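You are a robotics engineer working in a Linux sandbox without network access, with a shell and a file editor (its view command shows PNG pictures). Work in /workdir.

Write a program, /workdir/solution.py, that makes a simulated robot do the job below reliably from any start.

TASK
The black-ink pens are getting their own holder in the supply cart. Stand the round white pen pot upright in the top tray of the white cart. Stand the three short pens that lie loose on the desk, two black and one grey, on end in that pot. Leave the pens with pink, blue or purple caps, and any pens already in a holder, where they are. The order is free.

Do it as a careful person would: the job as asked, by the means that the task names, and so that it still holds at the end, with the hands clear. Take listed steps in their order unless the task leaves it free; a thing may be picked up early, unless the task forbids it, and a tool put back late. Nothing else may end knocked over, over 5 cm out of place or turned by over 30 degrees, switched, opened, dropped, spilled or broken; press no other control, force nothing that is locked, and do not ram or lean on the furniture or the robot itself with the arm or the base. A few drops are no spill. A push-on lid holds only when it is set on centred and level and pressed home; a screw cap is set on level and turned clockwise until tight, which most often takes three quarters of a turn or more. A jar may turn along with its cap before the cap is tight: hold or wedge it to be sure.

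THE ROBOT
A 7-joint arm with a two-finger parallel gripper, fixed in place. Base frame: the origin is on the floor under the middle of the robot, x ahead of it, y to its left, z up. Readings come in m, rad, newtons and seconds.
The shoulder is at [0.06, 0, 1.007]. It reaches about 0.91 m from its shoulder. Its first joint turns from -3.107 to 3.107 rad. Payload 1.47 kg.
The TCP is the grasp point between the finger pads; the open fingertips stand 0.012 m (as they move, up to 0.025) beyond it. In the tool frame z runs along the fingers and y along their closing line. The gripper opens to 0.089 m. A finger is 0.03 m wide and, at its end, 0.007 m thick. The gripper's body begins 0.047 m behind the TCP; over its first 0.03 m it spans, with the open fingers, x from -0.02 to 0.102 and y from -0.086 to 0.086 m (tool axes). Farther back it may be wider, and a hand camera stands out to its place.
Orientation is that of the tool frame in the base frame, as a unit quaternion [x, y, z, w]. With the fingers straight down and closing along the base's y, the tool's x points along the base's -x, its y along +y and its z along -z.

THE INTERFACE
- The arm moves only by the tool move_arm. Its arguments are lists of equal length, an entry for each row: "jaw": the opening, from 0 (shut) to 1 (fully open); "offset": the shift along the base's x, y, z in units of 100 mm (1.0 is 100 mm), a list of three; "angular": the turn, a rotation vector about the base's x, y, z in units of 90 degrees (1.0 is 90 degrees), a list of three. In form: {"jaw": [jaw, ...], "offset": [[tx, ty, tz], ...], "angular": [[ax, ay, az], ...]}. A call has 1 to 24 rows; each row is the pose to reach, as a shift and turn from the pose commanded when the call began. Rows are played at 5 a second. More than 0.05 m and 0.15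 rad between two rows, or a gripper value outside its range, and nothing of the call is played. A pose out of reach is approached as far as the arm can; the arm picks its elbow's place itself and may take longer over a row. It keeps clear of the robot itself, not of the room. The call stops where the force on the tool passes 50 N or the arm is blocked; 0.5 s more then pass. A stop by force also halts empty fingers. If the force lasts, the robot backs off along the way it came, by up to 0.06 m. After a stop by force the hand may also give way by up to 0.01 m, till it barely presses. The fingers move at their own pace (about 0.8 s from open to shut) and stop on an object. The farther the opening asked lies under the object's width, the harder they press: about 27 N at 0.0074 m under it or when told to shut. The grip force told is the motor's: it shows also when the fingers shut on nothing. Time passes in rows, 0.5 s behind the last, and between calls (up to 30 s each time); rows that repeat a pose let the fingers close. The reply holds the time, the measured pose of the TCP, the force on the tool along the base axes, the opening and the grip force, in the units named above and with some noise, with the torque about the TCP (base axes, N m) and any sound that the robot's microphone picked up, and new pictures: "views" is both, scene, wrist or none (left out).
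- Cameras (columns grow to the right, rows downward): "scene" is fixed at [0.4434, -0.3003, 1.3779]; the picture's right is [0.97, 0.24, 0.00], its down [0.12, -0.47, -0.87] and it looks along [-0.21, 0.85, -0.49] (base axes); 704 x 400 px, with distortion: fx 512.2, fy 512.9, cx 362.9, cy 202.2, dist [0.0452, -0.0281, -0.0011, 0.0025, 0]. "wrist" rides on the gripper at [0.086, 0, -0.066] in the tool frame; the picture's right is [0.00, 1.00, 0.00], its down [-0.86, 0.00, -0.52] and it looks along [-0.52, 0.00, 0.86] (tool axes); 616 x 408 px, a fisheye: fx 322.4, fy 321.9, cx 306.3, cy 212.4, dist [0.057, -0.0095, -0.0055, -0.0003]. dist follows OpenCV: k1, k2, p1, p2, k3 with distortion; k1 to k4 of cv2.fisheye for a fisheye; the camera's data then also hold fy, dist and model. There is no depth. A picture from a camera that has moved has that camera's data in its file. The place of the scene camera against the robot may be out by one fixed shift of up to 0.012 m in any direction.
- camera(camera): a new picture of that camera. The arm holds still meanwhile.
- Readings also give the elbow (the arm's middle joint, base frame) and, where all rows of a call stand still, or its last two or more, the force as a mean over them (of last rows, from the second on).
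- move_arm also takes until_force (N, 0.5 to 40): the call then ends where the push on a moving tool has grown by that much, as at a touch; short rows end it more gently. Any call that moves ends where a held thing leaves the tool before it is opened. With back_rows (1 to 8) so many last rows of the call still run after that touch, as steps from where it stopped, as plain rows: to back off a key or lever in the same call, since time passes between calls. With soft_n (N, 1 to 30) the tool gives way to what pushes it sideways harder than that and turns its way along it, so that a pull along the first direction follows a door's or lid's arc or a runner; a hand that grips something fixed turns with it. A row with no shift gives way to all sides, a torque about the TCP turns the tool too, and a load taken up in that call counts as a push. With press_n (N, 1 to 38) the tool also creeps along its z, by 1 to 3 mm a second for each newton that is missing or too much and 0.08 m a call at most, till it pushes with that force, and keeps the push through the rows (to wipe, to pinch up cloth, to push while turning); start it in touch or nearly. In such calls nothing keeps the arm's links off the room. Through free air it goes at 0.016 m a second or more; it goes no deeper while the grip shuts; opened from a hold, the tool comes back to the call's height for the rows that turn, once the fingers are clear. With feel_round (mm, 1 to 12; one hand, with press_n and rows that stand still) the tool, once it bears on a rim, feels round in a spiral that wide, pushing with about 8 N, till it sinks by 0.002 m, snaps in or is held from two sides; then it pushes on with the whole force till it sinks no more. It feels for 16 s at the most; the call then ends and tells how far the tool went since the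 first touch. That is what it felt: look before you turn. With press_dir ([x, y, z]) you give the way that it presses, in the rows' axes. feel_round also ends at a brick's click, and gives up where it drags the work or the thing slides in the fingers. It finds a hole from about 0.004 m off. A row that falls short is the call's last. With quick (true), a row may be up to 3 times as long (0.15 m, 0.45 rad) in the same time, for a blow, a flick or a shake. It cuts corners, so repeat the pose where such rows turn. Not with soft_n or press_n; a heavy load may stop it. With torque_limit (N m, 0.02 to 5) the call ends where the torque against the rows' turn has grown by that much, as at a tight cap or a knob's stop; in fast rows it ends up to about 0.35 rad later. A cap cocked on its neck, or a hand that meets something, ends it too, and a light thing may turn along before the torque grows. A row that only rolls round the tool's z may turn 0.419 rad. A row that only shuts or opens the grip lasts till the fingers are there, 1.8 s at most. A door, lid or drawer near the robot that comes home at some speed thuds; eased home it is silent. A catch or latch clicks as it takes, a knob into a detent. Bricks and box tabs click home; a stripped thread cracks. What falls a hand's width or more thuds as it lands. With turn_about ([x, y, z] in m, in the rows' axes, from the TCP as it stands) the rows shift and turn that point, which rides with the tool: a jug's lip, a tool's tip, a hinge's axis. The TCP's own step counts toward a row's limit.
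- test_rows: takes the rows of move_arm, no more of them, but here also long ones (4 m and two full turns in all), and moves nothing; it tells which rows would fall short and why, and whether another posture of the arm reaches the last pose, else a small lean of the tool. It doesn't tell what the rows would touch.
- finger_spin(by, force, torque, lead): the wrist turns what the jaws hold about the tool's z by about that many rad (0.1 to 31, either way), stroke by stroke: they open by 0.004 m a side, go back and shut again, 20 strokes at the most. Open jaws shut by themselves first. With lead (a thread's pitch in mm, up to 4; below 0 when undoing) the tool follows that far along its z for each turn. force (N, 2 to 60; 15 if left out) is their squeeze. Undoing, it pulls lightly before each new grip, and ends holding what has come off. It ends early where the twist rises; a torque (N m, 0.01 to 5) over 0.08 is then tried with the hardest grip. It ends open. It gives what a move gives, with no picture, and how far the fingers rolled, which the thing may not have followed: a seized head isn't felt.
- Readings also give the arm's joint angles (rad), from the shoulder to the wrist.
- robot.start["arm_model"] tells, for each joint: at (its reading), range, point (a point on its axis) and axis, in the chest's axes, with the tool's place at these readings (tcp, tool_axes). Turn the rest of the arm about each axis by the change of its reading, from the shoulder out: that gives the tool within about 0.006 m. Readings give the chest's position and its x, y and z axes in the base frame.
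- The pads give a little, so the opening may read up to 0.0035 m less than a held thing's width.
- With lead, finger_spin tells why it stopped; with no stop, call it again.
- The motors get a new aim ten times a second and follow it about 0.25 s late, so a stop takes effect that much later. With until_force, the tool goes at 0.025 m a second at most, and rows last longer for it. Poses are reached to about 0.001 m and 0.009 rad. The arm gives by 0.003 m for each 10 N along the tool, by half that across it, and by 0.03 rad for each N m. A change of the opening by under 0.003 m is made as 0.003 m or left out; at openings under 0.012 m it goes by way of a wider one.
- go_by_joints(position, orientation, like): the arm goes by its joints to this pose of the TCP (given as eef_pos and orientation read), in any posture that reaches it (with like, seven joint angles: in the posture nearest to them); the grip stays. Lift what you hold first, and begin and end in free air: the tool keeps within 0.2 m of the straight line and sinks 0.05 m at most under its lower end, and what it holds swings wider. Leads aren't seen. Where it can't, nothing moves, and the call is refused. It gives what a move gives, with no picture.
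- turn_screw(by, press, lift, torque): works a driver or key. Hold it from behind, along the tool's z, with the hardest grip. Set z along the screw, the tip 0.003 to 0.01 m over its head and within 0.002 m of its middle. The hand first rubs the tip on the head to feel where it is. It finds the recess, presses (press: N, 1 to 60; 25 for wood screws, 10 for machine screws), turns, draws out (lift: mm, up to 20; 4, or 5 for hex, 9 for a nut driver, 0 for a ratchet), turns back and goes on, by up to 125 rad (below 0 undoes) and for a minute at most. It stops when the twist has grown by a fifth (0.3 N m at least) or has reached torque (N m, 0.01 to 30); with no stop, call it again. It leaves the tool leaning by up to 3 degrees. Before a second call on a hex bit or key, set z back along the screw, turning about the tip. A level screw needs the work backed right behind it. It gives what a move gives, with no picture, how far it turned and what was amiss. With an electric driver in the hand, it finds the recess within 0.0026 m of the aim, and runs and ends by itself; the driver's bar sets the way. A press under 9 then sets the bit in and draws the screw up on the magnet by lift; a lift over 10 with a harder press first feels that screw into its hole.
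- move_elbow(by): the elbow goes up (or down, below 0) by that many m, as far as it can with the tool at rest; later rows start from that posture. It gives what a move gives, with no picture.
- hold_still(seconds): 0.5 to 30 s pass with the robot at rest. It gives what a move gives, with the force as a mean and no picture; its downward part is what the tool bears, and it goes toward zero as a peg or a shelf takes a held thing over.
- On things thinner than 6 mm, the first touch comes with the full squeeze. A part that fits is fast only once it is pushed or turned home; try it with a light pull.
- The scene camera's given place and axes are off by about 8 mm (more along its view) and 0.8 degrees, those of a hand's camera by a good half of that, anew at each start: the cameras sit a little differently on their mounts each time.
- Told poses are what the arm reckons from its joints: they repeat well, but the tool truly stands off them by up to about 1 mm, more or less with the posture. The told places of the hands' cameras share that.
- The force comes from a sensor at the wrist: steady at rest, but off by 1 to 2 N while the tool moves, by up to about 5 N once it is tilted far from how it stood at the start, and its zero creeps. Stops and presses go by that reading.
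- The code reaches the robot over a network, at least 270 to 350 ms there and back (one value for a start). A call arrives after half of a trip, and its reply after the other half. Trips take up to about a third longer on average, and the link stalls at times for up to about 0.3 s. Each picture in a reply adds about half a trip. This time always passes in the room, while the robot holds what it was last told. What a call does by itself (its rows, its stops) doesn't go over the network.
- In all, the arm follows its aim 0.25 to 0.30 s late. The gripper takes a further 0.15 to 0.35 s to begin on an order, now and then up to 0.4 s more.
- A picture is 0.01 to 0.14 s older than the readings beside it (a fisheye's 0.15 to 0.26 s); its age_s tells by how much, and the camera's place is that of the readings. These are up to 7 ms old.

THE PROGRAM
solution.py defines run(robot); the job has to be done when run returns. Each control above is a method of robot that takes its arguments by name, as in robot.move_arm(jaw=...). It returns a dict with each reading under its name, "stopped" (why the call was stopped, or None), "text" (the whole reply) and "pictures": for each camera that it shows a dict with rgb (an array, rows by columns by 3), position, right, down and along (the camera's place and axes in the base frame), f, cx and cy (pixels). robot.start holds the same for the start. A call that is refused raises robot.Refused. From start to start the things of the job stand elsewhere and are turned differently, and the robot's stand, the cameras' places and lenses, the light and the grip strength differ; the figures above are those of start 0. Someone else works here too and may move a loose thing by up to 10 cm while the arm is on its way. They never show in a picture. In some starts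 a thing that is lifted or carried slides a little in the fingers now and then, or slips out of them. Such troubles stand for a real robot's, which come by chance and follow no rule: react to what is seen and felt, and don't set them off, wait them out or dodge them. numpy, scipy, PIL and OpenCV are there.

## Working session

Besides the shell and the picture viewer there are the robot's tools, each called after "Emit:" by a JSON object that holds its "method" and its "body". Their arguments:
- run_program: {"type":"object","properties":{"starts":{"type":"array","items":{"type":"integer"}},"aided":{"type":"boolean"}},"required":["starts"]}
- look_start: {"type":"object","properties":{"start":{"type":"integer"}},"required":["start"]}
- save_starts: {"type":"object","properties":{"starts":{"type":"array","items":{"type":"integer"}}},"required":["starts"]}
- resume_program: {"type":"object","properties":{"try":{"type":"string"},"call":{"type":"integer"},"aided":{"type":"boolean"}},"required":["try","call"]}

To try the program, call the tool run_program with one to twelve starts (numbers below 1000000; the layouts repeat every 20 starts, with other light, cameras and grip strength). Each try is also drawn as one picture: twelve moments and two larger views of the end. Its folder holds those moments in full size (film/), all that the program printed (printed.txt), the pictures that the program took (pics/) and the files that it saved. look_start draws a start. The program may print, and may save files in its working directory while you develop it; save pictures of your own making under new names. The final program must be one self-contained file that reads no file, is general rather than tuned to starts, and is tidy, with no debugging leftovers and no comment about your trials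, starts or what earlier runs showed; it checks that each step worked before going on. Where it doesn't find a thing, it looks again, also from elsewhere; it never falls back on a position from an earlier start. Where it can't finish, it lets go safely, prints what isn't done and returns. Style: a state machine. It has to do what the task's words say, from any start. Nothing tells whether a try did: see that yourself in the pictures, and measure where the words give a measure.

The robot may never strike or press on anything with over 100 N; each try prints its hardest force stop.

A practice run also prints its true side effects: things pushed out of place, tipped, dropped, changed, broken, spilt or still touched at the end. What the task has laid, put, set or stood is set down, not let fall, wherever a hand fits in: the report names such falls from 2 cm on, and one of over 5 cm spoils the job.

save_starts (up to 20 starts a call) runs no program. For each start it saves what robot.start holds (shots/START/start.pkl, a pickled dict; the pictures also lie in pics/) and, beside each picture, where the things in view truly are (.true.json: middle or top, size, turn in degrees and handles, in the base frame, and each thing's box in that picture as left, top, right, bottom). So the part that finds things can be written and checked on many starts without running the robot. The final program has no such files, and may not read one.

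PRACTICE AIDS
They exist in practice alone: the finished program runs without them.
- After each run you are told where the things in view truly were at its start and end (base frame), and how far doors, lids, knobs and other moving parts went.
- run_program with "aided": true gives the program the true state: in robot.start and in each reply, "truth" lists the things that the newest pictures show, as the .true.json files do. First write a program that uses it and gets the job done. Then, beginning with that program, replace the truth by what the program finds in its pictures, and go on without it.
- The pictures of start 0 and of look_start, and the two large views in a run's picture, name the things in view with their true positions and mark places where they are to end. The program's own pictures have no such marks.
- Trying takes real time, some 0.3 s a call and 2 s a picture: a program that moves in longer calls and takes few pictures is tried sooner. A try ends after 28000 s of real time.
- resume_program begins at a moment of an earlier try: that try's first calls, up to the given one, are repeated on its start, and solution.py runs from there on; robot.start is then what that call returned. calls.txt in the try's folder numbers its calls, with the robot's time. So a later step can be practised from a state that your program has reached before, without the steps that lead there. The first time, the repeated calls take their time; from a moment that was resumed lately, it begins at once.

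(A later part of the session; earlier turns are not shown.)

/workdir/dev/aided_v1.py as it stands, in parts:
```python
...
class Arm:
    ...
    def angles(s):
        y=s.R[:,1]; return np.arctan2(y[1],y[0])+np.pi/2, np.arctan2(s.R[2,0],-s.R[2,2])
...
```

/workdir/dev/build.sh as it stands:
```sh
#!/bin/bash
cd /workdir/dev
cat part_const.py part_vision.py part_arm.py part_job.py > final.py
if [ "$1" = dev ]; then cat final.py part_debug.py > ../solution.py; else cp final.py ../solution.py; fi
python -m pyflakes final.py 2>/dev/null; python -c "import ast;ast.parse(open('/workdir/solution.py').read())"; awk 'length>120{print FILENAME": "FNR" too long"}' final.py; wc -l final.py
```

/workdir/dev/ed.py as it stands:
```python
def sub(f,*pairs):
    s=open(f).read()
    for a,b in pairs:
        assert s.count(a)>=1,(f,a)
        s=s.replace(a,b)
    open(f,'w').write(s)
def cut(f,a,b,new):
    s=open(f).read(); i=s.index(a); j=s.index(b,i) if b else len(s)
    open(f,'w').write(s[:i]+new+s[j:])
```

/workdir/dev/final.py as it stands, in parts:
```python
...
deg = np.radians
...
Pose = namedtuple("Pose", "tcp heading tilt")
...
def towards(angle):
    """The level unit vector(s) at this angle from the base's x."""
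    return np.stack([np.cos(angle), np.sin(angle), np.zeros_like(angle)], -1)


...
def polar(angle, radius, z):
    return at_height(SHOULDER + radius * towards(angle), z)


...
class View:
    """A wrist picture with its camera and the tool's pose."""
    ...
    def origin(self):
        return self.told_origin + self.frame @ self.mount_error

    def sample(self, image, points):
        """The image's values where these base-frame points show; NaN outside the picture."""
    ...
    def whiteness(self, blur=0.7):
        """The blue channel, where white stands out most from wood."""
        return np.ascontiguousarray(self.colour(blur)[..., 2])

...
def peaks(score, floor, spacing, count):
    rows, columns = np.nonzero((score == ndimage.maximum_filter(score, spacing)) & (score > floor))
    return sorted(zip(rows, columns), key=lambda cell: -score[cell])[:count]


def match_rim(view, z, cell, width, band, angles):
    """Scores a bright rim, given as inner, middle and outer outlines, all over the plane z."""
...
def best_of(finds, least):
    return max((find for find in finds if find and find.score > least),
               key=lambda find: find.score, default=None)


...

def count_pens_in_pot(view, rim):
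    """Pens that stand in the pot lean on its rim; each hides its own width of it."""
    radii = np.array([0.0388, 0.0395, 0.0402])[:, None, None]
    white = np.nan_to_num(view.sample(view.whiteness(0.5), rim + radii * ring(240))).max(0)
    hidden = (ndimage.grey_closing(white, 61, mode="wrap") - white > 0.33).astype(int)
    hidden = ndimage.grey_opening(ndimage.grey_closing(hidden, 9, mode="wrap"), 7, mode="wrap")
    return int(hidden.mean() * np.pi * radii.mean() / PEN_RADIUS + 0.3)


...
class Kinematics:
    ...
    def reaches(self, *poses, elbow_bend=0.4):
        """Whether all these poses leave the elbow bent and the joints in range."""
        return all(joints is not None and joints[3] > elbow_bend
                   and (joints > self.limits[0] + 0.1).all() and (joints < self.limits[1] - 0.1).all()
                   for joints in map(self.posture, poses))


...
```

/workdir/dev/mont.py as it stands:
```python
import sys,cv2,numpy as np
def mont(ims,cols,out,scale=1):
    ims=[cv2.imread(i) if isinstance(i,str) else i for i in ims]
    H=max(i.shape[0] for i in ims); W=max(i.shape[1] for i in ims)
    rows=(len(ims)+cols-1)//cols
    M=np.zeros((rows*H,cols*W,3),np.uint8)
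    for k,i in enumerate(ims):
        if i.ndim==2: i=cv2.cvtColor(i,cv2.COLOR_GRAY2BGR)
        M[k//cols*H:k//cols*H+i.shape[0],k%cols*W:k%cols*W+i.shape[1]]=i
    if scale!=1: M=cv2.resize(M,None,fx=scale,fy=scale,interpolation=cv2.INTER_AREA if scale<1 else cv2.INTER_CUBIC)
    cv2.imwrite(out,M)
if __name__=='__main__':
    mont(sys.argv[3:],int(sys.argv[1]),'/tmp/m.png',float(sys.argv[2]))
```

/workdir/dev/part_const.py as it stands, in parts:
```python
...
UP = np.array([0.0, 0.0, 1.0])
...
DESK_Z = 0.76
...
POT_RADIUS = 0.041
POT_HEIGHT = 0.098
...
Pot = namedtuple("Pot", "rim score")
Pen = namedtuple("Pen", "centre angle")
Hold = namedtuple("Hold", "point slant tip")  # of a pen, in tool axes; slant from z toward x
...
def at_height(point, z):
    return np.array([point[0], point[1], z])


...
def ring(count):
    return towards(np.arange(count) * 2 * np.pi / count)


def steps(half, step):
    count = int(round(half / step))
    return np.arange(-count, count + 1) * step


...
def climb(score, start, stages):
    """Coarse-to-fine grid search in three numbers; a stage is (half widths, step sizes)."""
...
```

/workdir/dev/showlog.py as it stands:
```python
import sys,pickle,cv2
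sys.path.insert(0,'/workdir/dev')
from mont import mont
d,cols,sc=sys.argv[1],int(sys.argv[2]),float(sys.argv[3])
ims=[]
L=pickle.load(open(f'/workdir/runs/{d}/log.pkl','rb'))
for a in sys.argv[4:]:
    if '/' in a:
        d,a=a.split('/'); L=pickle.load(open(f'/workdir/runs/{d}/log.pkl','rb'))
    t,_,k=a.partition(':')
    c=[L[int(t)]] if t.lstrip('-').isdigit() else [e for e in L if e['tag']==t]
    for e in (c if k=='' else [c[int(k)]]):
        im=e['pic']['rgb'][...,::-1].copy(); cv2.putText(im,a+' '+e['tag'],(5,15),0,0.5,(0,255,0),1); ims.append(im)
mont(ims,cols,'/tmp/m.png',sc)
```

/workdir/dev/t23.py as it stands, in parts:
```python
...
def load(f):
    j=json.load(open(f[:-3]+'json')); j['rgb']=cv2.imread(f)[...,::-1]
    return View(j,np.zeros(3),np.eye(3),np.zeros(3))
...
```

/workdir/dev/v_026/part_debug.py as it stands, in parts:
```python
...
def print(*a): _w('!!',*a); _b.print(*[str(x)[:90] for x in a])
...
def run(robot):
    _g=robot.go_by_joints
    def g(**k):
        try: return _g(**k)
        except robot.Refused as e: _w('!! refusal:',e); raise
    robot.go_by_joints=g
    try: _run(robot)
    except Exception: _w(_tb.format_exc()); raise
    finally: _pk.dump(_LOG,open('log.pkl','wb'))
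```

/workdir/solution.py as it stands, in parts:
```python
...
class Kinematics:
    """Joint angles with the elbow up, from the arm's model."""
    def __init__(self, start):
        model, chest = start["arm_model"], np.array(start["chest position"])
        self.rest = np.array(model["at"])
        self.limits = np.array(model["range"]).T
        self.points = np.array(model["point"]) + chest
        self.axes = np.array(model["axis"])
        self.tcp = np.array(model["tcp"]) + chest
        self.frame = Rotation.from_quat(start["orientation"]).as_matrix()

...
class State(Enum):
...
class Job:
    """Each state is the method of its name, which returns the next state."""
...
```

Emit:
{"method": "run_program", "body": {"starts": [305,309], "aided": true}}

```text
start 305: the program ran to its end; ended at 65 s after 25 calls; force stops 0; side effects: none; picture: runs/027_start305/film.png
truly, at the start (base frame, m): pen pot middle [0.588, 0.635, 0.809], turned -178.0 degrees; cart top tray top [0.05, 0.65, 0.692], turned 0.0 degrees; drawing pen middle [0.5, 0.412, 0.766], turned 0.0 degrees; drawing pen middle [0.58, 0.442, 0.766], turned 0.0 degrees; fineliner middle [0.65, 0.439, 0.765], turned 0.0 degrees; brush pen cap middle [0.121, 0.643, 0.855], turned -75.0 degrees; brush pen cap middle [0.106, 0.657, 0.855], turned -58.0 degrees; brush pen cap middle [0.136, 0.643, 0.855], turned -105.0 degrees; brush pen cap middle [0.121, 0.662, 0.855], turned 18.0 degrees; brush pen cap middle [0.106, 0.672, 0.855], turned -57.0 degrees; brush pen cap middle [0.15, 0.643, 0.855], turned -35.0 degrees; brush pen cap middle [0.141, 0.657, 0.855], turned -9.0 degrees; brush pen cap middle [0.165, 0.643, 0.855], turned 5.0 degrees; brush pen cap middle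 [0.121, 0.676, 0.855], turned 0.0 degrees; brush pen cap middle [0.106, 0.686, 0.855], turned -84.0 degrees; brush pen cap middle [0.136, 0.672, 0.855], turned -37.0 degrees
truly, at the end (base frame, m): pen pot middle [-0.019, 0.644, 0.741], turned -134.0 degrees; cart top tray top [0.05, 0.65, 0.692], turned 0.0 degrees; drawing pen middle [0.5, 0.412, 0.766], turned 0.0 degrees; drawing pen middle [0.58, 0.442, 0.766], turned 0.0 degrees; fineliner middle [0.65, 0.439, 0.765], turned 0.0 degrees; brush pen cap middle [0.106, 0.657, 0.855], turned -58.0 degrees; brush pen cap middle [0.106, 0.672, 0.855], turned -57.0 degrees; brush pen cap middle [0.121, 0.643, 0.855], turned -75.0 degrees; brush pen cap middle [0.106, 0.686, 0.855], turned -84.0 degrees; brush pen cap middle [0.121, 0.662, 0.855], turned 18.0 degrees; brush pen middle [0.108, 0.659, 0.779], turned -58.0 degrees; brush pen cap middle [0.121, 0.676, 0.855], turned 0.0 degrees; brush pen cap middle [0.106, 0.705, 0.855], turned -104.0 degrees; brush pen middle [0.108, 0.673, 0.779], turned -57.0 degrees; brush pen cap middle [0.136, 0.643, 0.855], turned -105.0 degrees; brush pen cap middle [0.121, 0.691, 0.855], turned -125.0 degrees
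The pot stands in the top tray with the three pens in it.

start 309: the program ran to its end; ended at 65 s after 25 calls; force stops 0; side effects: none; picture: runs/027_start309/film.png
truly, at the start (base frame, m): pen pot middle [0.57, 0.526, 0.809], turned 66.0 degrees; cart top tray top [0.0, 0.55, 0.692], turned 0.0 degrees; drawing pen middle [0.45, 0.312, 0.766], turned 0.0 degrees; drawing pen middle [0.53, 0.342, 0.766], turned 0.0 degrees; fineliner middle [0.6, 0.339, 0.765], turned 0.0 degrees; drawing pen cap middle [0.45, 0.368, 0.766], turned 0.0 degrees; drawing pen cap middle [0.53, 0.398, 0.766], turned 0.0 degrees; fineliner cap middle [0.6, 0.393, 0.766], turned 0.0 degrees; brush pen cap middle [0.178, 0.543, 0.855], turned 15.0 degrees; brush pen cap middle [0.193, 0.557, 0.855], turned 80.0 degrees
truly, at the end (base frame, m): pen pot middle [-0.066, 0.552, 0.741], turned 123.0 degrees; cart top tray top [0.0, 0.55, 0.692], turned 0.0 degrees; drawing pen middle [0.45, 0.312, 0.766], turned 0.0 degrees; drawing pen middle [0.53, 0.342, 0.766], turned 0.0 degrees; fineliner middle [0.6, 0.339, 0.765], turned 0.0 degrees; brush pen cap middle [0.056, 0.557, 0.855], turned -58.0 degrees; brush pen cap middle [0.056, 0.572, 0.855], turned -57.0 degrees; brush pen cap middle [0.056, 0.586, 0.855], turned -84.0 degrees; brush pen cap middle [0.056, 0.605, 0.855], turned -104.0 degrees; brush pen cap middle [0.071, 0.543, 0.855], turned -75.0 degrees; brush pen cap middle [0.071, 0.562, 0.855], turned 18.0 degrees; brush pen cap middle [0.071, 0.576, 0.855], turned 0.0 degrees; brush pen middle [0.058, 0.559, 0.779], turned -58.0 degrees; brush pen middle [0.058, 0.573, 0.779], turned -57.0 degrees; brush pen cap middle [0.056, 0.62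, 0.855], turned -125.0 degrees; brush pen cap middle [0.071, 0.591, 0.855], turned -125.0 degrees
The pot stands in the top tray with the three pens in it.
```

```bash
cd /workdir/runs; sed -n 1,22p 026_start305/calls.txt | tr '\n' ';'; echo; sed -n 14,30p 026_start309/calls.txt | tr '\n' ';'; echo; tail -20 017_start22/solution.py; head -3 017_start22/calls.txt
```

```text
1 2.5 s go_by_joints;2 3.6 s move_arm;3 6.2 s go_by_joints;4 8.0 s move_arm;5 9.7 s go_by_joints;6 10.8 s move_arm;7 19.0 s go_by_joints;8 20.1 s move_arm;9 24.6 s go_by_joints;10 26.5 s move_arm;11 31.4 s move_arm;12 32.6 s move_arm;13 35.9 s move_arm;14 37.0 s move_arm;15 39.4 s move_arm;16 41.4 s move_arm;17 42.5 s move_arm;18 44.1 s move_arm;19 45.6 s move_arm;20 49.0 s move_arm;21 50.4 s move_arm;22 52.2 s go_by_joints;
14 38.6 s move_arm;15 40.6 s move_arm;16 43.1 s move_arm;17 44.1 s move_arm;18 46.2 s move_arm;19 47.3 s move_arm;20 49.1 s move_arm;21 50.5 s move_arm;22 52.6 s move_arm;23 54.0 s move_arm;24 56.0 s go_by_joints;25 57.1 s move_arm;26 60.0 s go_by_joints;27 61.8 s move_arm;28 65.3 s go_by_joints;29 67.2 s move_arm;30 70.2 s go_by_joints;
    try: _run(robot)
    except Exception: _w(_tb.format_exc()); raise
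    finally: _pk.dump(_LOG,open('log.pkl','wb'))

def _probe(self):
    arm=self.arm
    for tilt,fw in [(0,0),(12,0),(12,.007),(20,0),(20,.006),(32,0),(32,.006),(32,-.006),(44,0)]:
        arm.line(self.standoff(self.round_pot(self.pot.rim,deg(24))))
        self.pot=find_pot_on_desk(arm.look()); rim=self.pot.rim
        g=shifted(self.round_pot(rim,deg(tilt)),fw*towards(azimuth(rim)))
        arm.line(self.standoff(g))
        arm.line(shifted(g,0.005*UP),0.01)
        t=arm.line(g._replace(tcp=at_height(g.tcp,rim[2]-0.065)),0.002,until_force=2.5)
        z=arm.tcp[2]; F=arm.reading['force']
        arm.shift(0.003*UP); z1=arm.tcp[2]
        arm.take(POT_RADIUS,POT_JAWS)
        print(tilt,fw,t,'nominal',round(rim[2]-g.tcp[2],4),'touch',round(rim[2]-z,4),F,'closed',round(rim[2]-arm.tcp[2],4),arm.reading['force'],arm.reading['opening'])
        arm.grip(1); arm.line(self.standoff(g),0.015)
    return State.DONE
Job.grasp_pot=_probe
1 3.7 s go_by_joints
2 4.8 s move_arm
3 6.8 s go_by_joints
```

Emit:
{"method": "resume_program", "body": {"try": "026_start305", "call": 14, "aided": true}}

```text
start 305: the program crashed; ended at 37 s after 0 calls; force stops 0; side effects: none; picture: runs/028_start305/film.png
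truly, at the start (base frame, m): pen pot middle [0.588, 0.635, 0.809], turned -178.0 degrees; cart top tray top [0.05, 0.65, 0.692], turned 0.0 degrees; drawing pen middle [0.5, 0.412, 0.766], turned 0.0 degrees; drawing pen middle [0.58, 0.442, 0.766], turned 0.0 degrees; fineliner middle [0.65, 0.439, 0.765], turned 0.0 degrees; brush pen cap middle [0.121, 0.643, 0.855], turned -75.0 degrees; brush pen cap middle [0.106, 0.657, 0.855], turned -58.0 degrees; brush pen cap middle [0.136, 0.643, 0.855], turned -105.0 degrees; brush pen cap middle [0.121, 0.662, 0.855], turned 18.0 degrees; brush pen cap middle [0.106, 0.672, 0.855], turned -57.0 degrees; brush pen cap middle [0.15, 0.643, 0.855], turned -35.0 degrees; brush pen cap middle [0.141, 0.657, 0.855], turned -9.0 degrees; brush pen cap middle [0.165, 0.643, 0.855], turned 5.0 degrees; brush pen cap middle [0.121, 0.676, 0.855], turned 0.0 degrees; brush pen cap middle [0.106, 0.686, 0.855], turned -84.0 degrees; brush pen cap middle [0.136, 0.672, 0.855], turned -37.0 degrees
truly, at the end (base frame, m): pen pot middle [0.665, 0.698, 0.809], turned -177.0 degrees; drawing pen middle [0.5, 0.412, 0.766], turned 0.0 degrees; drawing pen middle [0.58, 0.442, 0.766], turned 0.0 degrees; fineliner middle [0.65, 0.439, 0.765], turned 0.0 degrees; brush pen middle [0.721, 0.635, 0.766], turned 177.0 degrees; brush pen cap middle [0.717, 0.559, 0.766], turned 177.0 degrees; brush pen middle [0.769, 0.63, 0.766], turned -177.0 degrees; felt-tip pen cap middle [0.616, 0.8, 0.765], turned 176.0 degrees; felt-tip pen cap middle [0.593, 0.795, 0.765], turned -174.0 degrees; fineliner cap middle [0.65, 0.493, 0.766], turned 0.0 degrees; drawing pen cap middle [0.58, 0.498, 0.766], turned 0.0 degrees; brush pen cap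 middle [0.773, 0.554, 0.766], turned -177.0 degrees; dotted washi tape roll middle [0.51, 0.82, 0.767], turned 0.0 degrees; felt-tip pen middle [0.62, 0.859, 0.765], turned 176.0 degrees; felt-tip pen middle [0.587, 0.854, 0.765], turned -174.0 degrees; drawing pen cap middle [0.5, 0.468, 0.766], turned 0.0 degrees
Traceback (most recent call last):
  File "solution.py", line 1090, in run
    try: _run(robot)
         ~~~~^^^^^^^
  File "solution.py", line 1038, in run
    job = Job(robot)
  File "solution.py", line 665, in __init__
    self.tray_bearing = self.pot_bearing = self.pen_bearing = workplace_bearing(robot.start["pictures"]["scene"])
                                                                                ~~~~~~~~~~~~~~~~~~~~~~~^^^^^^^^^
KeyError: 'scene'
```

```bash
cd /workdir/dev; python - <<'E'
import pickle,glob
from ed import *
st=pickle.load(open(sorted(glob.glob('/workdir/shots/*/start.pkl'))[0],'rb'))
m={k:st[k] for k in ('arm_model','orientation','chest position')}
sub('part_debug.py',('''    robot.go_by_joints=g
''','''    robot.go_by_joints=g
    if 'scene' not in (robot.start.get('pictures') or {}):
        robot.start['pictures']={'scene':robot.camera(camera='scene')['pictures']['scene']}
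        _ki=Kinematics.__init__
        Kinematics.__init__=lambda s,start:_ki(s,%r)
'''%m))
E
./build.sh dev; cat >> ../solution.py <<'E'
Job.find_pen=lambda s: State.DONE
E
```

```text
1044 final.py
```

Emit:
{"method": "resume_program", "body": {"try": "026_start305", "call": 14, "aided": true}}

```text
start 305: the program ran to its end; ended at 122 s after 34 calls; force stops 0; side effects: none; picture: runs/029_start305/film.png
truly, at the start (base frame, m): pen pot middle [0.588, 0.635, 0.809], turned -178.0 degrees; cart top tray top [0.05, 0.65, 0.692], turned 0.0 degrees; drawing pen middle [0.5, 0.412, 0.766], turned 0.0 degrees; drawing pen middle [0.58, 0.442, 0.766], turned 0.0 degrees; fineliner middle [0.65, 0.439, 0.765], turned 0.0 degrees; brush pen cap middle [0.121, 0.643, 0.855], turned -75.0 degrees; brush pen cap middle [0.106, 0.657, 0.855], turned -58.0 degrees; brush pen cap middle [0.136, 0.643, 0.855], turned -105.0 degrees; brush pen cap middle [0.121, 0.662, 0.855], turned 18.0 degrees; brush pen cap middle [0.106, 0.672, 0.855], turned -57.0 degrees; brush pen cap middle [0.15, 0.643, 0.855], turned -35.0 degrees; brush pen cap middle [0.141, 0.657, 0.855], turned -9.0 degrees; brush pen cap middle [0.165, 0.643, 0.855], turned 5.0 degrees; brush pen cap middle [0.121, 0.676, 0.855], turned 0.0 degrees; brush pen cap middle [0.106, 0.686, 0.855], turned -84.0 degrees; brush pen cap middle [0.136, 0.672, 0.855], turned -37.0 degrees
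truly, at the end (base frame, m): pen pot middle [-0.018, 0.643, 0.741], turned -132.0 degrees; cart top tray top [0.05, 0.65, 0.692], turned 0.0 degrees; drawing pen middle [0.5, 0.412, 0.766], turned 0.0 degrees; drawing pen middle [0.58, 0.442, 0.766], turned 0.0 degrees; fineliner middle [0.65, 0.439, 0.765], turned 0.0 degrees; brush pen cap middle [0.106, 0.657, 0.855], turned -58.0 degrees; brush pen cap middle [0.106, 0.672, 0.855], turned -57.0 degrees; brush pen cap middle [0.121, 0.643, 0.855], turned -75.0 degrees; brush pen cap middle [0.106, 0.686, 0.855], turned -84.0 degrees; brush pen cap middle [0.121, 0.662, 0.855], turned 18.0 degrees; brush pen middle [0.108, 0.659, 0.779], turned -58.0 degrees; brush pen cap middle [0.121, 0.676, 0.855], turned 0.0 degrees; brush pen middle [0.108, 0.673, 0.779], turned -57.0 degrees; brush pen cap middle [0.106, 0.705, 0.855], turned -104.0 degrees; brush pen cap middle [0.136, 0.643, 0.855], turned -105.0 degrees; brush pen middle [0.123, 0.644, 0.779], turned -75.0 degrees
The pot stands in the top tray with the three pens in it.
```

```bash
cd /workdir/runs; sed -n '/STATE grasp_pot/,$p' 029_start305/out.txt | cut -c1-150 | head -50
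```

```text
STATE grasp_pot
    > low_route 4 [([0.6648, 0.6979, 0.935 ]), ([0.3265, 0.5806, 0.935 ]), ([-0.018 ,  0.5806,  0.935 ]), ([-0.018 ,  0.6431,  0.935 ])]
   68.8 [0.6081 0.6337 0.8976] [49. 60.] F [2.2, 1.3, -1.0] op 0.0888 0.0 [ 0.86  1.01  0.    1.27  0.02 -0.18 -0.02]  
   69.9 [0.608  0.6336 0.8978] [49. 60.] F [2.3, 1.3, -1.0] op 0.0888 0.1 [ 0.86  1.    0.    1.27  0.02 -0.18 -0.02]  
      see 5 pen pot [0.665, 0.698, 0.809] -177.0 0 tool [-33.7   1.1 118.9]
    > find_pot_on_desk 5 Pot(rim=([0.6661, 0.6986, 0.858 ]), score=(0.80279005))
STATE fetch_pot
   71.5 [0.6051 0.6268 0.8831] [49. 60.] F [2.0, 1.4, -1.1] op 0.0888 0.1 [ 0.85  1.01  0.01  1.31  0.02 -0.23 -0.02]  
   75.6 [0.6375 0.666  0.8328] [49. 60.] F [2.0, 1.4, -0.6] op 0.0888 0.0 [ 0.86  1.4   0.    0.72  0.02 -0.04 -0.02]  
   77.6 [0.6376 0.666  0.8331] [49. 60.] F [2.3, 1.1, -0.3] op 0.0692 13.1 [ 0.86  1.4   0.    0.72  0.02 -0.04 -0.02]  
   82.1 [0.582  0.6021 0.8331] [49. 60.] F [2.5, 1.5, -0.1] op 0.0681 10.0 [ 0.85  1.02  0.01  1.48  0.01 -0.41 -0.02]  
   84.0 [0.582  0.6019 0.8327] [49. 61.] F [2.5, 1.3, -1.1] op 0.0884 0.1 [ 0.85  1.02  0.01  1.48  0.01 -0.41 -0.02]  
   86.1 [0.5475 0.5622 0.8817] [49. 60.] F [2.2, 1.4, -1.1] op 0.0884 0.0 [ 0.84  0.76  0.02  1.8   0.02 -0.48 -0.02]  
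STATE grasp_pot
    > low_route 5 [([0.6104, 0.6345, 0.935 ]), ([0.3265, 0.5806, 0.935 ]), ([-0.018 ,  0.5806,  0.935 ]), ([-0.018 ,  0.6431,  0.935 ])]
   88.4 [0.5907 0.6117 0.9005] [49. 36.] F [1.2, 0.9, -0.6] op 0.0884 0.0 [ 0.86  0.91 -0.01  1.13  0.02  0.47 -0.01]  
   89.5 [0.5905 0.6116 0.9002] [49. 36.] F [1.4, 1.0, -0.8] op 0.0884 0.0 [ 0.86  0.91 -0.01  1.14  0.02  0.47 -0.01]  
      see 6 pen pot [0.61, 0.635, 0.809] -180.0 0 tool [-28.8  -0.6  91.8]
    > find_pot_on_desk 6 Pot(rim=([0.6111, 0.6355, 0.858 ]), score=(0.7332836))
    > low_route 6 [([0.6111, 0.6355, 0.935 ]), ([0.3265, 0.5806, 0.935 ]), ([-0.018 ,  0.5806,  0.935 ]), ([-0.018 ,  0.6431,  0.935 ])]
   91.5 [0.5922 0.6131 0.8998] [49. 36.] F [1.2, 1.0, -0.9] op 0.0884 0.0 [ 0.86  0.92 -0.01  1.12  0.02  0.48 -0.01]  
   95.8 [0.6148 0.64   0.8312] [49. 36.] F [1.2, 0.6, -0.3] op 0.0884 0.1 [ 0.86  1.25 -0.01  0.74  0.01  0.52 -0.01]  
   98.1 [0.6147 0.64   0.8313] [49. 36.] F [1.1, 0.9, -0.6] op 0.0803 10.0 [ 0.86  1.25 -0.01  0.74  0.01  0.52 -0.01]  
STATE lift_pot
   100.5 [0.6148 0.6398 0.9085] [49. 36.] F [1.2, 0.9, -2.0] op 0.0803 10.0 [ 0.86  1.14 -0.01  0.7   0.01  0.66 -0.  ]  
   101.6 [0.6148 0.6398 0.9081] [49. 36.] F [1.2, 0.9, -2.1] op 0.0803 10.0 [ 0.86  1.14 -0.01  0.7   0.01  0.66 -0.  ]  
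      see 7 pen pot [0.611, 0.635, 0.886] -180.0 0 tool [-18.    0.2  14.2]
    > rim_drop 7 0.0020000000000000018
STATE carry_pot
    > low_route 7 [([0.6111, 0.6355, 0.935 ]), ([0.3265, 0.5806, 0.935 ]), ([-0.018 ,  0.5806,  0.935 ]), ([-0.018 ,  0.6431,  0.935 ])]
   107.5 [-0.0188  0.6277  0.908 ] [97. 36.] F [0.9, 0.5, -1.0] op 0.0803 9.8 [ 1.49  0.33  0.18  2.1  -0.27  0.1   0.21]  
   108.7 [-0.019   0.6486  0.9086] [97. 37.] F [1.1, 0.7, -1.5] op 0.0803 10.0 [ 1.51  0.38  0.16  2.01 -0.28  0.12  0.23]  
   110.8 [-0.0192  0.6485  0.8186] [97. 37.] F [1.0, 0.5, -1.3] op 0.0803 10.1 [ 1.65  0.57 -0.01  2.02 -0.34 -0.09  0.31]  
   114.0 [-0.0186  0.6483  0.7711] [97. 37.] F [0.7, 0.7, -1.2] op 0.0803 9.9 [ 1.7   0.7  -0.07  1.99 -0.33 -0.19  0.32]  
   116.1 [-0.0185  0.6488  0.7634] [97. 37.] F [0.9, 0.4, -0.1] op 0.0803 10.0 [ 1.71  0.72 -0.08  1.98 -0.32 -0.2   0.32] stopped in row 6: the force
   118.1 [-0.019   0.6489  0.7633] [97. 37.] F [1.1, 0.8, -0.3] op 0.0888 0.1 [ 1.71  0.72 -0.08  1.98 -0.32 -0.2   0.32]  
   120.5 [-0.0147  0.6132  0.8314] [97. 37.] F [1.1, 0.8, -0.4] op 0.0888 0.0 [ 1.67  0.46 -0.04  2.17 -0.34 -0.13  0.31]  
STATE check_pot
   121.5 [-0.0147  0.6133  0.8311] [97. 37.] F [0.9, 0.8, -0.3] op 0.0888 0.0 [ 1.67  0.46 -0.04  2.17 -0.34 -0.13  0.31]  
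      see 8 pen pot [-0.018, 0.643, 0.741] -132.0 0 tool [-29.7   0.3  90.2]
    > find_pot_in_tray 8 Pot(rim=([-0.0184,  0.6433,  0.79  ]), score=(0.8115649))
!! The pot stands in the top tray with the three pens in it.
```

```bash
cd /workdir/dev; python - <<'E'
import pickle,glob,numpy as np
from final import *
st=pickle.load(open(sorted(glob.glob('/workdir/shots/*/start.pkl'))[0],'rb'))
k=Kinematics(st)
print('lying: max r of pot middle by mouth direction; tilts -35,-20,0, +45 reversed')
for rel in range(0,181,20):
    row=[]
    for tilt,rev in ((-35,0),(-20,0),(0,0),(45,1),(30,1)):
        ok=[r for r in np.arange(0.45,0.88,0.01) if k.reaches(*[Pose(polar(0.8,r,z)+0.03*towards(0.8+deg(rel)),0.8+deg(rel)+rev*np.pi,deg(tilt)) for z in (0.805,0.9)])]
        row.append((round(float(min(ok)),2),round(float(max(ok)),2)) if ok else None)
    print(rel,row)
for t in (55,60,65,70):
    ok=[r for r in np.arange(0.4,0.9,0.01) if k.reaches(*[Pose(polar(0.8,r,z),0.8,deg(t)) for z in (0.838,0.92)])]
    print(t,round(min(ok),2),round(max(ok),2))
E
cd ../runs; ls 021_start55; grep -n 'truly\|left the tool' 021_start55/out.txt | head; python - <<'E'
import pickle
L=pickle.load(open('/workdir/runs/021_start55/log.pkl','rb'))
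print([(i,e['tag']) for i,e in enumerate(L)])
E
cd ../dev; python showlog.py 021_start55 3 0.7 9 10 11 12 13 14
```

```text
lying: max r of pot middle by mouth direction; tilts -35,-20,0, +45 reversed
0 [(0.45, 0.52), (0.45, 0.58), (0.45, 0.68), None, None]
20 [(0.45, 0.53), (0.45, 0.59), (0.45, 0.68), (0.45, 0.49), (0.45, 0.55)]
40 [(0.45, 0.56), (0.45, 0.61), (0.45, 0.68), (0.45, 0.53), (0.45, 0.57)]
60 [(0.45, 0.6), (0.45, 0.64), (0.45, 0.69), (0.45, 0.58), (0.45, 0.61)]
80 [(0.45, 0.66), (0.45, 0.68), (0.45, 0.7), (0.45, 0.65), (0.45, 0.67)]
100 [(0.45, 0.72), (0.45, 0.72), (0.45, 0.71), (0.45, 0.72), (0.45, 0.72)]
120 [(0.45, 0.78), (0.45, 0.76), (0.45, 0.72), (0.45, 0.8), (0.45, 0.78)]
140 [(0.45, 0.83), (0.45, 0.79), (0.45, 0.73), (0.45, 0.85), (0.45, 0.82)]
160 [(0.45, 0.87), (0.45, 0.82), (0.45, 0.73), (0.45, 0.87), (0.45, 0.85)]
180 [None, None, None, (0.45, 0.87), (0.45, 0.86)]
55 0.41 0.88
60 0.42 0.89
65 0.42 0.89
70 0.45 0.88
calls.txt
film
film.png
log.pkl
out.txt
pics
printed.txt
solution.py
42:   50.5 [0.4471 0.6532 0.9908] [59. 24.] F [0.7, 1.6, -0.7] op 0.0768 0.1 [ 0.98  0.75  0.1   1.04 -0.09  0.93  0.04] stopped in row 4: the held thing left the tool; the commanded pose is  thud
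43:!! CARRY_POT: stopped in row 4: the held thing left the tool; the commanded pose is now the measured one
[(0, ''), (1, 'survey'), (2, 'survey'), (3, 'survey'), (4, 'find_tray'), (5, 'find_pot'), (6, 'grasp_pot'), (7, 'lift_pot'), (8, 'lift_pot'), (9, 'recover'), (10, 'find_pot'), (11, 'find_pot'), (12, 'find_pot'), (13, 'find_pot'), (14, 'find_pot'), (15, 'find_pot'), (16, 'find_pot'), (17, 'find_pot'), (18, 'find_pot'), (19, 'find_pot')]
```

View /tmp/m.png

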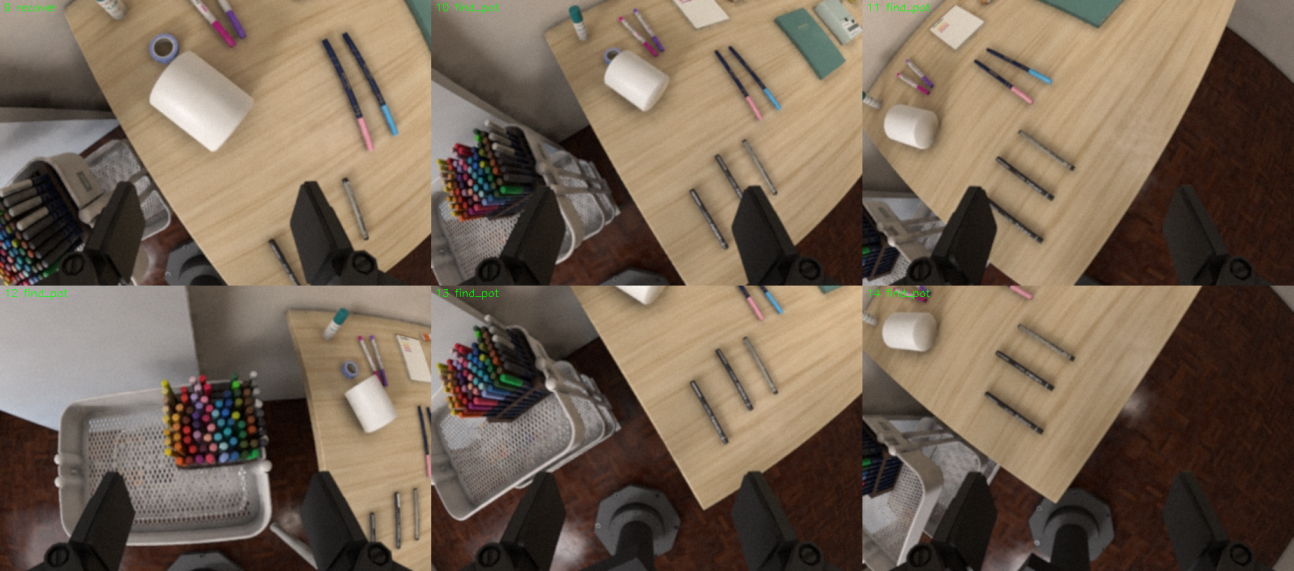

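```bash
cd /workdir/runs; grep -B1 -H 'stopped in row.*left the tool' 0[12]*/out.txt | grep -v '!!' | grep -v '^--' | cut -c1-175 | sed 's/\/out.txt//; s/F \[.*\] op/op/; s/\[ *[0-9.-]* .*\] stopped/stopped/' | head -70
```

```text
010_start27-    > sag 0.0
010_start27:   81.5 stopped in row 5: the held thing left the to
010_start31-STATE carry_pot
010_start31:   68.6 stopped in row 21: the held thing left 
011_start14-   181.4 [0.3089 0.476  0.9912] [62. 12.] op 0.08 2.9 [ 0.67  0.06  0.43  1.96 -0.04  0.91  0.04]  
011_start14:   183.2 stopped in row 5: the held thing le
012_start11-    > sag 0.001
012_start11:   43.1 stopped in row 5: the held thing lef
012_start11-STATE put_back
012_start11:   75.2 stopped in row 5: the held thing le
012_start31-    > sag 0.001
012_start31:   59.3 stopped in row 6: the held thing left
012_start31-    > sag 0.002
012_start31:   88.5 stopped in row 5: the held thing left 
013_start12-STATE carry_pot
013_start12:   84.1 stopped in row 17: the held thing l
014_start0-STATE put_back
014_start0:   83.1 stopped in row 7: the held thing left t
014_start11-    > sag 0.001
014_start11:   203.1 stopped in row 6: the held thing l
014_start14-STATE put_back
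014_start14:   197.7 stopped in row 5: the held thing le
014_start27-    > sag -0.001
014_start27:   89.8 stopped in row 5: the held thing left
014_start31-STATE put_back
014_start31:   104.3 stopped in row 3: the held thing lef
015_start0-STATE put_back
015_start0:   150.4 stopped in row 5: the held thing left
015_start11-    > sag 0.001
015_start11:   355.6 stopped in row 5: the held thing l
015_start27-    > sag -0.002
015_start27:   380.5 stopped in row 8: the held thing lef
015_start27-    > sag -0.001
015_start27:   477.9 stopped in row 8: the held thing left
018_start0-    > sag -0.002
018_start0:   305.0 stopped in row 6: the held thing left
018_start11-STATE put_back
018_start11:   83.4 stopped in row 5: the held thing lef
018_start12-    > sag -0.001
018_start12:   109.9 stopped in row 8: the held thing lef
018_start12-STATE put_back
018_start12:   192.5 stopped in row 7: the held thing lef
018_start12-    > sag -0.002
018_start12:   222.2 stopped in row 5: the held thing le
018_start12-STATE put_back
018_start12:   324.3 stopped in row 5: the held thing left
018_start12-    > sag 0.001
018_start12:   484.7 stopped in row 8: the held thing left
018_start14-STATE put_back
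018_start14:   263.8 stopped in row 5: the held thing lef
018_start14-    > sag 0.0
018_start14:   335.6 stopped in row 8: the held thing left 
018_start14-    > sag 0.001
018_start14:   393.4 stopped in row 7: the held thing left 
018_start14-    > sag 0.0
018_start14:   480.3 stopped in row 7: the held thing left 
018_start27-STATE put_back
018_start27:   210.9 stopped in row 7: the held thing le
018_start27-STATE put_back
018_start27:   339.8 stopped in row 5: the held thing left 
018_start31-    > sag 0.0
018_start31:   90.4 stopped in row 6: the held thing left
019_start40-STATE carry_pot
019_start40:   50.5 stopped in row 4: the held thing lef
019_start50-    > sag 0.0
019_start50:   47.6 stopped in row 4: the held thing lef
021_start52-    > sag 0.001
021_start52:   43.9 stopped in row 6: the held thing left
021_start55-STATE carry_pot
021_start55:   50.5 stopped in row 4: the held thing left
```

```bash
cd /workdir/runs; for f in $(grep -l 'left the tool' 02[234]*/out.txt); do echo == $f; grep -B3 -A8 'stopped in row.*left the tool' $f | grep -E '^ +[0-9]|see.*pot|STATE' | cut -c1-62 | head -8; done
```

```text
== 022_start1008/out.txt
STATE carry_pot
   48.7 [0.3467 0.6195 0.8989] [66. 20.] F [-0.3, 0.1, -0.3] o
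STATE recover
   49.8 [0.3468 0.6196 0.899 ] [66. 20.] F [-0.1, -0.2, 0.1] o
      see 9 pen pot [0.425, 0.648, 0.809] 111.0 0 tool [ 23.9 
   51.9 [0.3467 0.6196 0.8989] [66. 20.] F [-0.1, -0.1, 0.2] o
   53.5 [0.3464 0.6191 0.9195] [66. 20.] F [-0.2, 0.3, -0.1] o
   55.9 [0.3123 0.5443 1.0508] [66. 20.] F [0.0, 0.3, 0.2] op 
== 022_start27/out.txt
   39.4 [0.4487 0.663  0.8221] [60. 16.] F [0.2, -0.2, 0.2] op
   41.5 [0.4486 0.663  0.8222] [60. 16.] F [0.2, 0.1, 0.4] op 
STATE lift_pot
   43.8 [0.4479 0.6627 0.8981] [60. 16.] F [-0.1, 0.2, -0.4] o
STATE recover
   44.9 [0.4481 0.6628 0.8978] [60. 16.] F [0.1, 0.5, 0.0] op 
      see 7 pen pot [0.444, 0.653, 0.809] 45.0 0 tool [-34.3  
   47.0 [0.4482 0.6628 0.8979] [60. 16.] F [0.0, -0.1, 0.0] op
== 022_start31/out.txt
   37.7 [0.5749 0.6382 0.8266] [51. 28.] F [0.9, 0.2, -0.2] op
   39.6 [0.5749 0.6383 0.8269] [51. 28.] F [0.7, 0.4, 1.7] op 
STATE lift_pot
   42.0 [0.575  0.6381 0.9033] [51. 28.] F [0.7, 0.2, 0.0] op 
STATE recover
   43.0 [0.575  0.6381 0.9033] [51. 28.] F [0.7, 0.2, -0.2] op
      see 7 pen pot [0.559, 0.626, 0.809] -137.0 0 tool [-61.4
   45.1 [0.575  0.6381 0.9033] [51. 28.] F [0.8, 0.2, 0.0] op 
== 023_start83/out.txt
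   48.8 [0.3299 0.491  0.8998] [61.  8.] F [0.3, -0.1, -1.1] o
   50.0 [0.3432 0.505  0.8985] [61.  8.] F [0.4, -0.1, -1.0] o
   52.0 [0.3432 0.5049 0.8091] [61.  8.] F [0.2, 0.2, -0.1] op
STATE recover
   53.0 [0.3432 0.5048 0.8091] [61.  8.] F [0.1, 0.0, -0.2] op
   55.0 [0.3432 0.5048 0.8091] [61.  8.] F [0.1, 0.0, 0.0] op 
   57.2 [0.3437 0.505  0.9204] [61.  8.] F [0.0, 0.1, -0.1] op
   59.3 [0.3432 0.5042 1.0493] [61.  8.] F [0.4, 0.1, 0.0] op 
```

```bash
cd /workdir/dev; python - <<'E'
from ed import *
sub('part_const.py',('''Pen = namedtuple(''','''Lying = namedtuple("Lying", "centre angle score")  # the pot on its side
Pen = namedtuple('''))
sub('part_vision.py',('''def count_pens_in_pot(''','''LYING_OUTLINE = np.array([(along, side) for along in steps(0.8, 0.2) for side in (-1, 1)]
                         + [(end, side) for end in (-1, 1) for side in steps(0.75, 0.25)])


def lying_outlines(origin, poses, margin):
    """The outlines, seen from origin and widened by margin, of pots that lie at these x, y and angles."""
    along, side = LYING_OUTLINE.T[..., None]
    centre, axis = (poses * [1, 1, 0] + (DESK_Z + POT_RADIUS) * UP)[:, None], towards(poses[:, 2:])
    beyond = ((origin - centre) * axis).sum(-1, keepdims=True)
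    facing = origin - centre - beyond * axis
    distance = np.linalg.norm(facing, axis=-1, keepdims=True)
    end_shows = (abs(along) == 1) & (along * beyond > POT_HEIGHT / 2)
    turn = side * np.arccos(POT_RADIUS / distance) + np.pi * end_shows
    outward = (np.cos(turn) * facing + np.sin(turn) * np.cross(axis, facing)) / distance
    return centre + (POT_HEIGHT / 2 + margin) * along * axis + (POT_RADIUS + margin) * outward


def fit_lying_pot(view, centre, angle, turn):
    """The lying pot near a guess, turned from it by up to turn: whiter inside its outline than outside."""
    image = view.whiteness()

    def score(poses):
        inside, outside = (view.sample(image, lying_outlines(view.origin, poses, margin)) for margin in (-0.003, 0.003))
        return np.nan_to_num(np.tanh((inside - outside) / 0.25)).mean(1)

    pose, fitness = climb(score, [*centre[:2], angle], [((0.021, 0.021, turn), (0.003, 0.003, 0.1)),
                                                        ((0.003, 0.003, 0.1), (0.001, 0.001, 0.02))])
    return Lying(at_height(pose, DESK_Z + POT_RADIUS), pose[2], fitness)


def find_lying_pot(view):
    blob = np.array([0.07, 0.025, 0.08])[:, None, None] * ring(32)
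    grid, score, _ = match_rim(view, DESK_Z + POT_RADIUS, 0.004, 0.03, blob, [0.0])
    return best_of([fit_lying_pot(view, grid[cell], 0.0, np.pi / 2) for cell in peaks(score, 0.1, 9, 6)], 0.0)


def count_pens_in_pot('''))
E
./build.sh dev; cat > t26.py <<'E'
import pickle,glob,json,numpy as np,cv2,time
from final import *
def load(f):
    j=json.load(open(f[:-3]+'json')); j['rgb']=cv2.imread(f)[...,::-1]
    return View(j,np.zeros(3),np.eye(3),np.zeros(3))
for d in ('026_start309','021_start55','019_start40'):
    for f in sorted(glob.glob(f'/workdir/runs/{d}/pics/*wrist.png'))[8:]:
        v=load(f); t=time.time(); p=find_lying_pot(v)
        print(d,f[-13:-10],v.origin.round(2),p and (p.centre.round(3),round(np.degrees(p.angle)),round(float(p.score),2)),round(time.time()-t,2))
E
python t26.py
```

```text
1081 final.py
026_start309 026 [0.45 0.57 0.98] (array([0.234, 0.541, 0.801]), 8, 0.65) 1.07
026_start309 034 [0.41 0.51 1.21] (array([0.71 , 0.747, 0.801]), 84, 0.74) 0.81
026_start309 036 [0.59 0.31 1.21] (array([0.372, 0.549, 0.801]), -9, 0.78) 0.75
026_start309 039 [0.16 0.61 1.21] (array([-0.199,  0.549,  0.801]), 14, 0.64) 0.75
026_start309 042 [0.37 0.45 1.2 ] (array([0.375, 0.545, 0.801]), -18, 0.93) 0.74
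026_start309 045 [0.53 0.28 1.2 ] (array([0.374, 0.546, 0.801]), -18, 0.85) 0.73
026_start309 048 [0.15 0.54 1.2 ] (array([-0.226,  0.398,  0.801]), 52, 0.7) 1.01
026_start309 050 [-0.11  0.6   1.21] (array([0.182, 0.595, 0.801]), 92, 0.64) 1.17
026_start309 053 [0.68 0.06 1.21] (array([0.746, 0.046, 0.801]), -81, 0.75) 1.19
026_start309 056 [-0.09  0.52  1.2 ] (array([-0.303,  0.389,  0.801]), 92, 0.66) 0.76
026_start309 059 [0.6  0.05 1.2 ] (array([0.661, 0.039, 0.801]), 92, 0.72) 0.95
021_start55 026 [0.6  0.64 1.09] (array([0.707, 0.356, 0.801]), -2, 0.64) 0.82
021_start55 029 [0.47 0.7  1.09] (array([0.472, 0.726, 0.801]), -69, 0.94) 0.77
021_start55 035 [0.38 0.53 1.21] (array([0.474, 0.728, 0.801]), -70, 0.93) 0.78
021_start55 038 [0.57 0.35 1.21] (array([0.467, 0.738, 0.801]), -69, 0.84) 0.77
021_start55 040 [0.12 0.62 1.21] (array([0.481, 0.728, 0.801]), -70, 0.94) 0.87
021_start55 043 [0.34 0.47 1.2 ] (array([0.394, 0.315, 0.801]), 5, 0.63) 0.82
021_start55 046 [0.51 0.31 1.2 ] (array([0.472, 0.735, 0.801]), -69, 0.88) 0.83
021_start55 048 [0.11 0.54 1.2 ] (array([0.48 , 0.733, 0.801]), -66, 0.95) 0.81
021_start55 051 [-0.14  0.58  1.21] (array([0.201, 0.704, 0.801]), -89, 0.64) 0.8
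021_start55 054 [0.67 0.1  1.21] (array([0.746, 0.103, 0.801]), -74, 0.75) 1.1
021_start55 057 [-0.12  0.51  1.2 ] (array([0.335, 0.435, 0.801]), -83, 0.7) 0.79
021_start55 060 [0.6  0.09 1.2 ] (array([0.682, 0.071, 0.801]), -17, 0.7) 1.02
019_start40 025 [0.52 0.69 1.08] (array([0.228, 0.775, 0.801]), -25, 0.54) 0.82
019_start40 028 [0.39 0.73 1.08] (array([0.264, 0.688, 0.801]), -87, 0.79) 0.91
019_start40 034 [0.31 0.57 1.21] (array([0.163, 0.537, 0.801]), 0, 0.71) 0.79
019_start40 037 [0.53 0.41 1.21] (array([0.707, 0.25 , 0.801]), 0, 0.47) 0.85
019_start40 039 [0.05 0.62 1.21] (array([0.173, 0.555, 0.801]), -79, 0.57) 0.76
019_start40 042 [0.28 0.5  1.2 ] (array([-0.099,  0.4  ,  0.801]), 39, 0.59) 0.77
019_start40 045 [0.47 0.36 1.2 ] (array([0.286, 0.456, 0.801]), 91, 0.61) 0.79
019_start40 048 [0.05 0.55 1.2 ] (array([0.174, 0.552, 0.801]), -85, 0.65) 0.9
019_start40 054 [-0.21  0.56  1.21] (array([-0.431,  0.414,  0.801]), 84, 0.57) 0.78
019_start40 057 [0.66 0.17 1.21] (array([0.717, 0.138, 0.801]), 14, 0.72) 0.95
019_start40 060 [-0.18  0.49  1.2 ] (array([0.171, 0.525, 0.801]), 93, 0.67) 0.74
019_start40 063 [0.58 0.15 1.2 ] (array([0.668, 0.126, 0.801]), 15, 0.71) 0.73
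```

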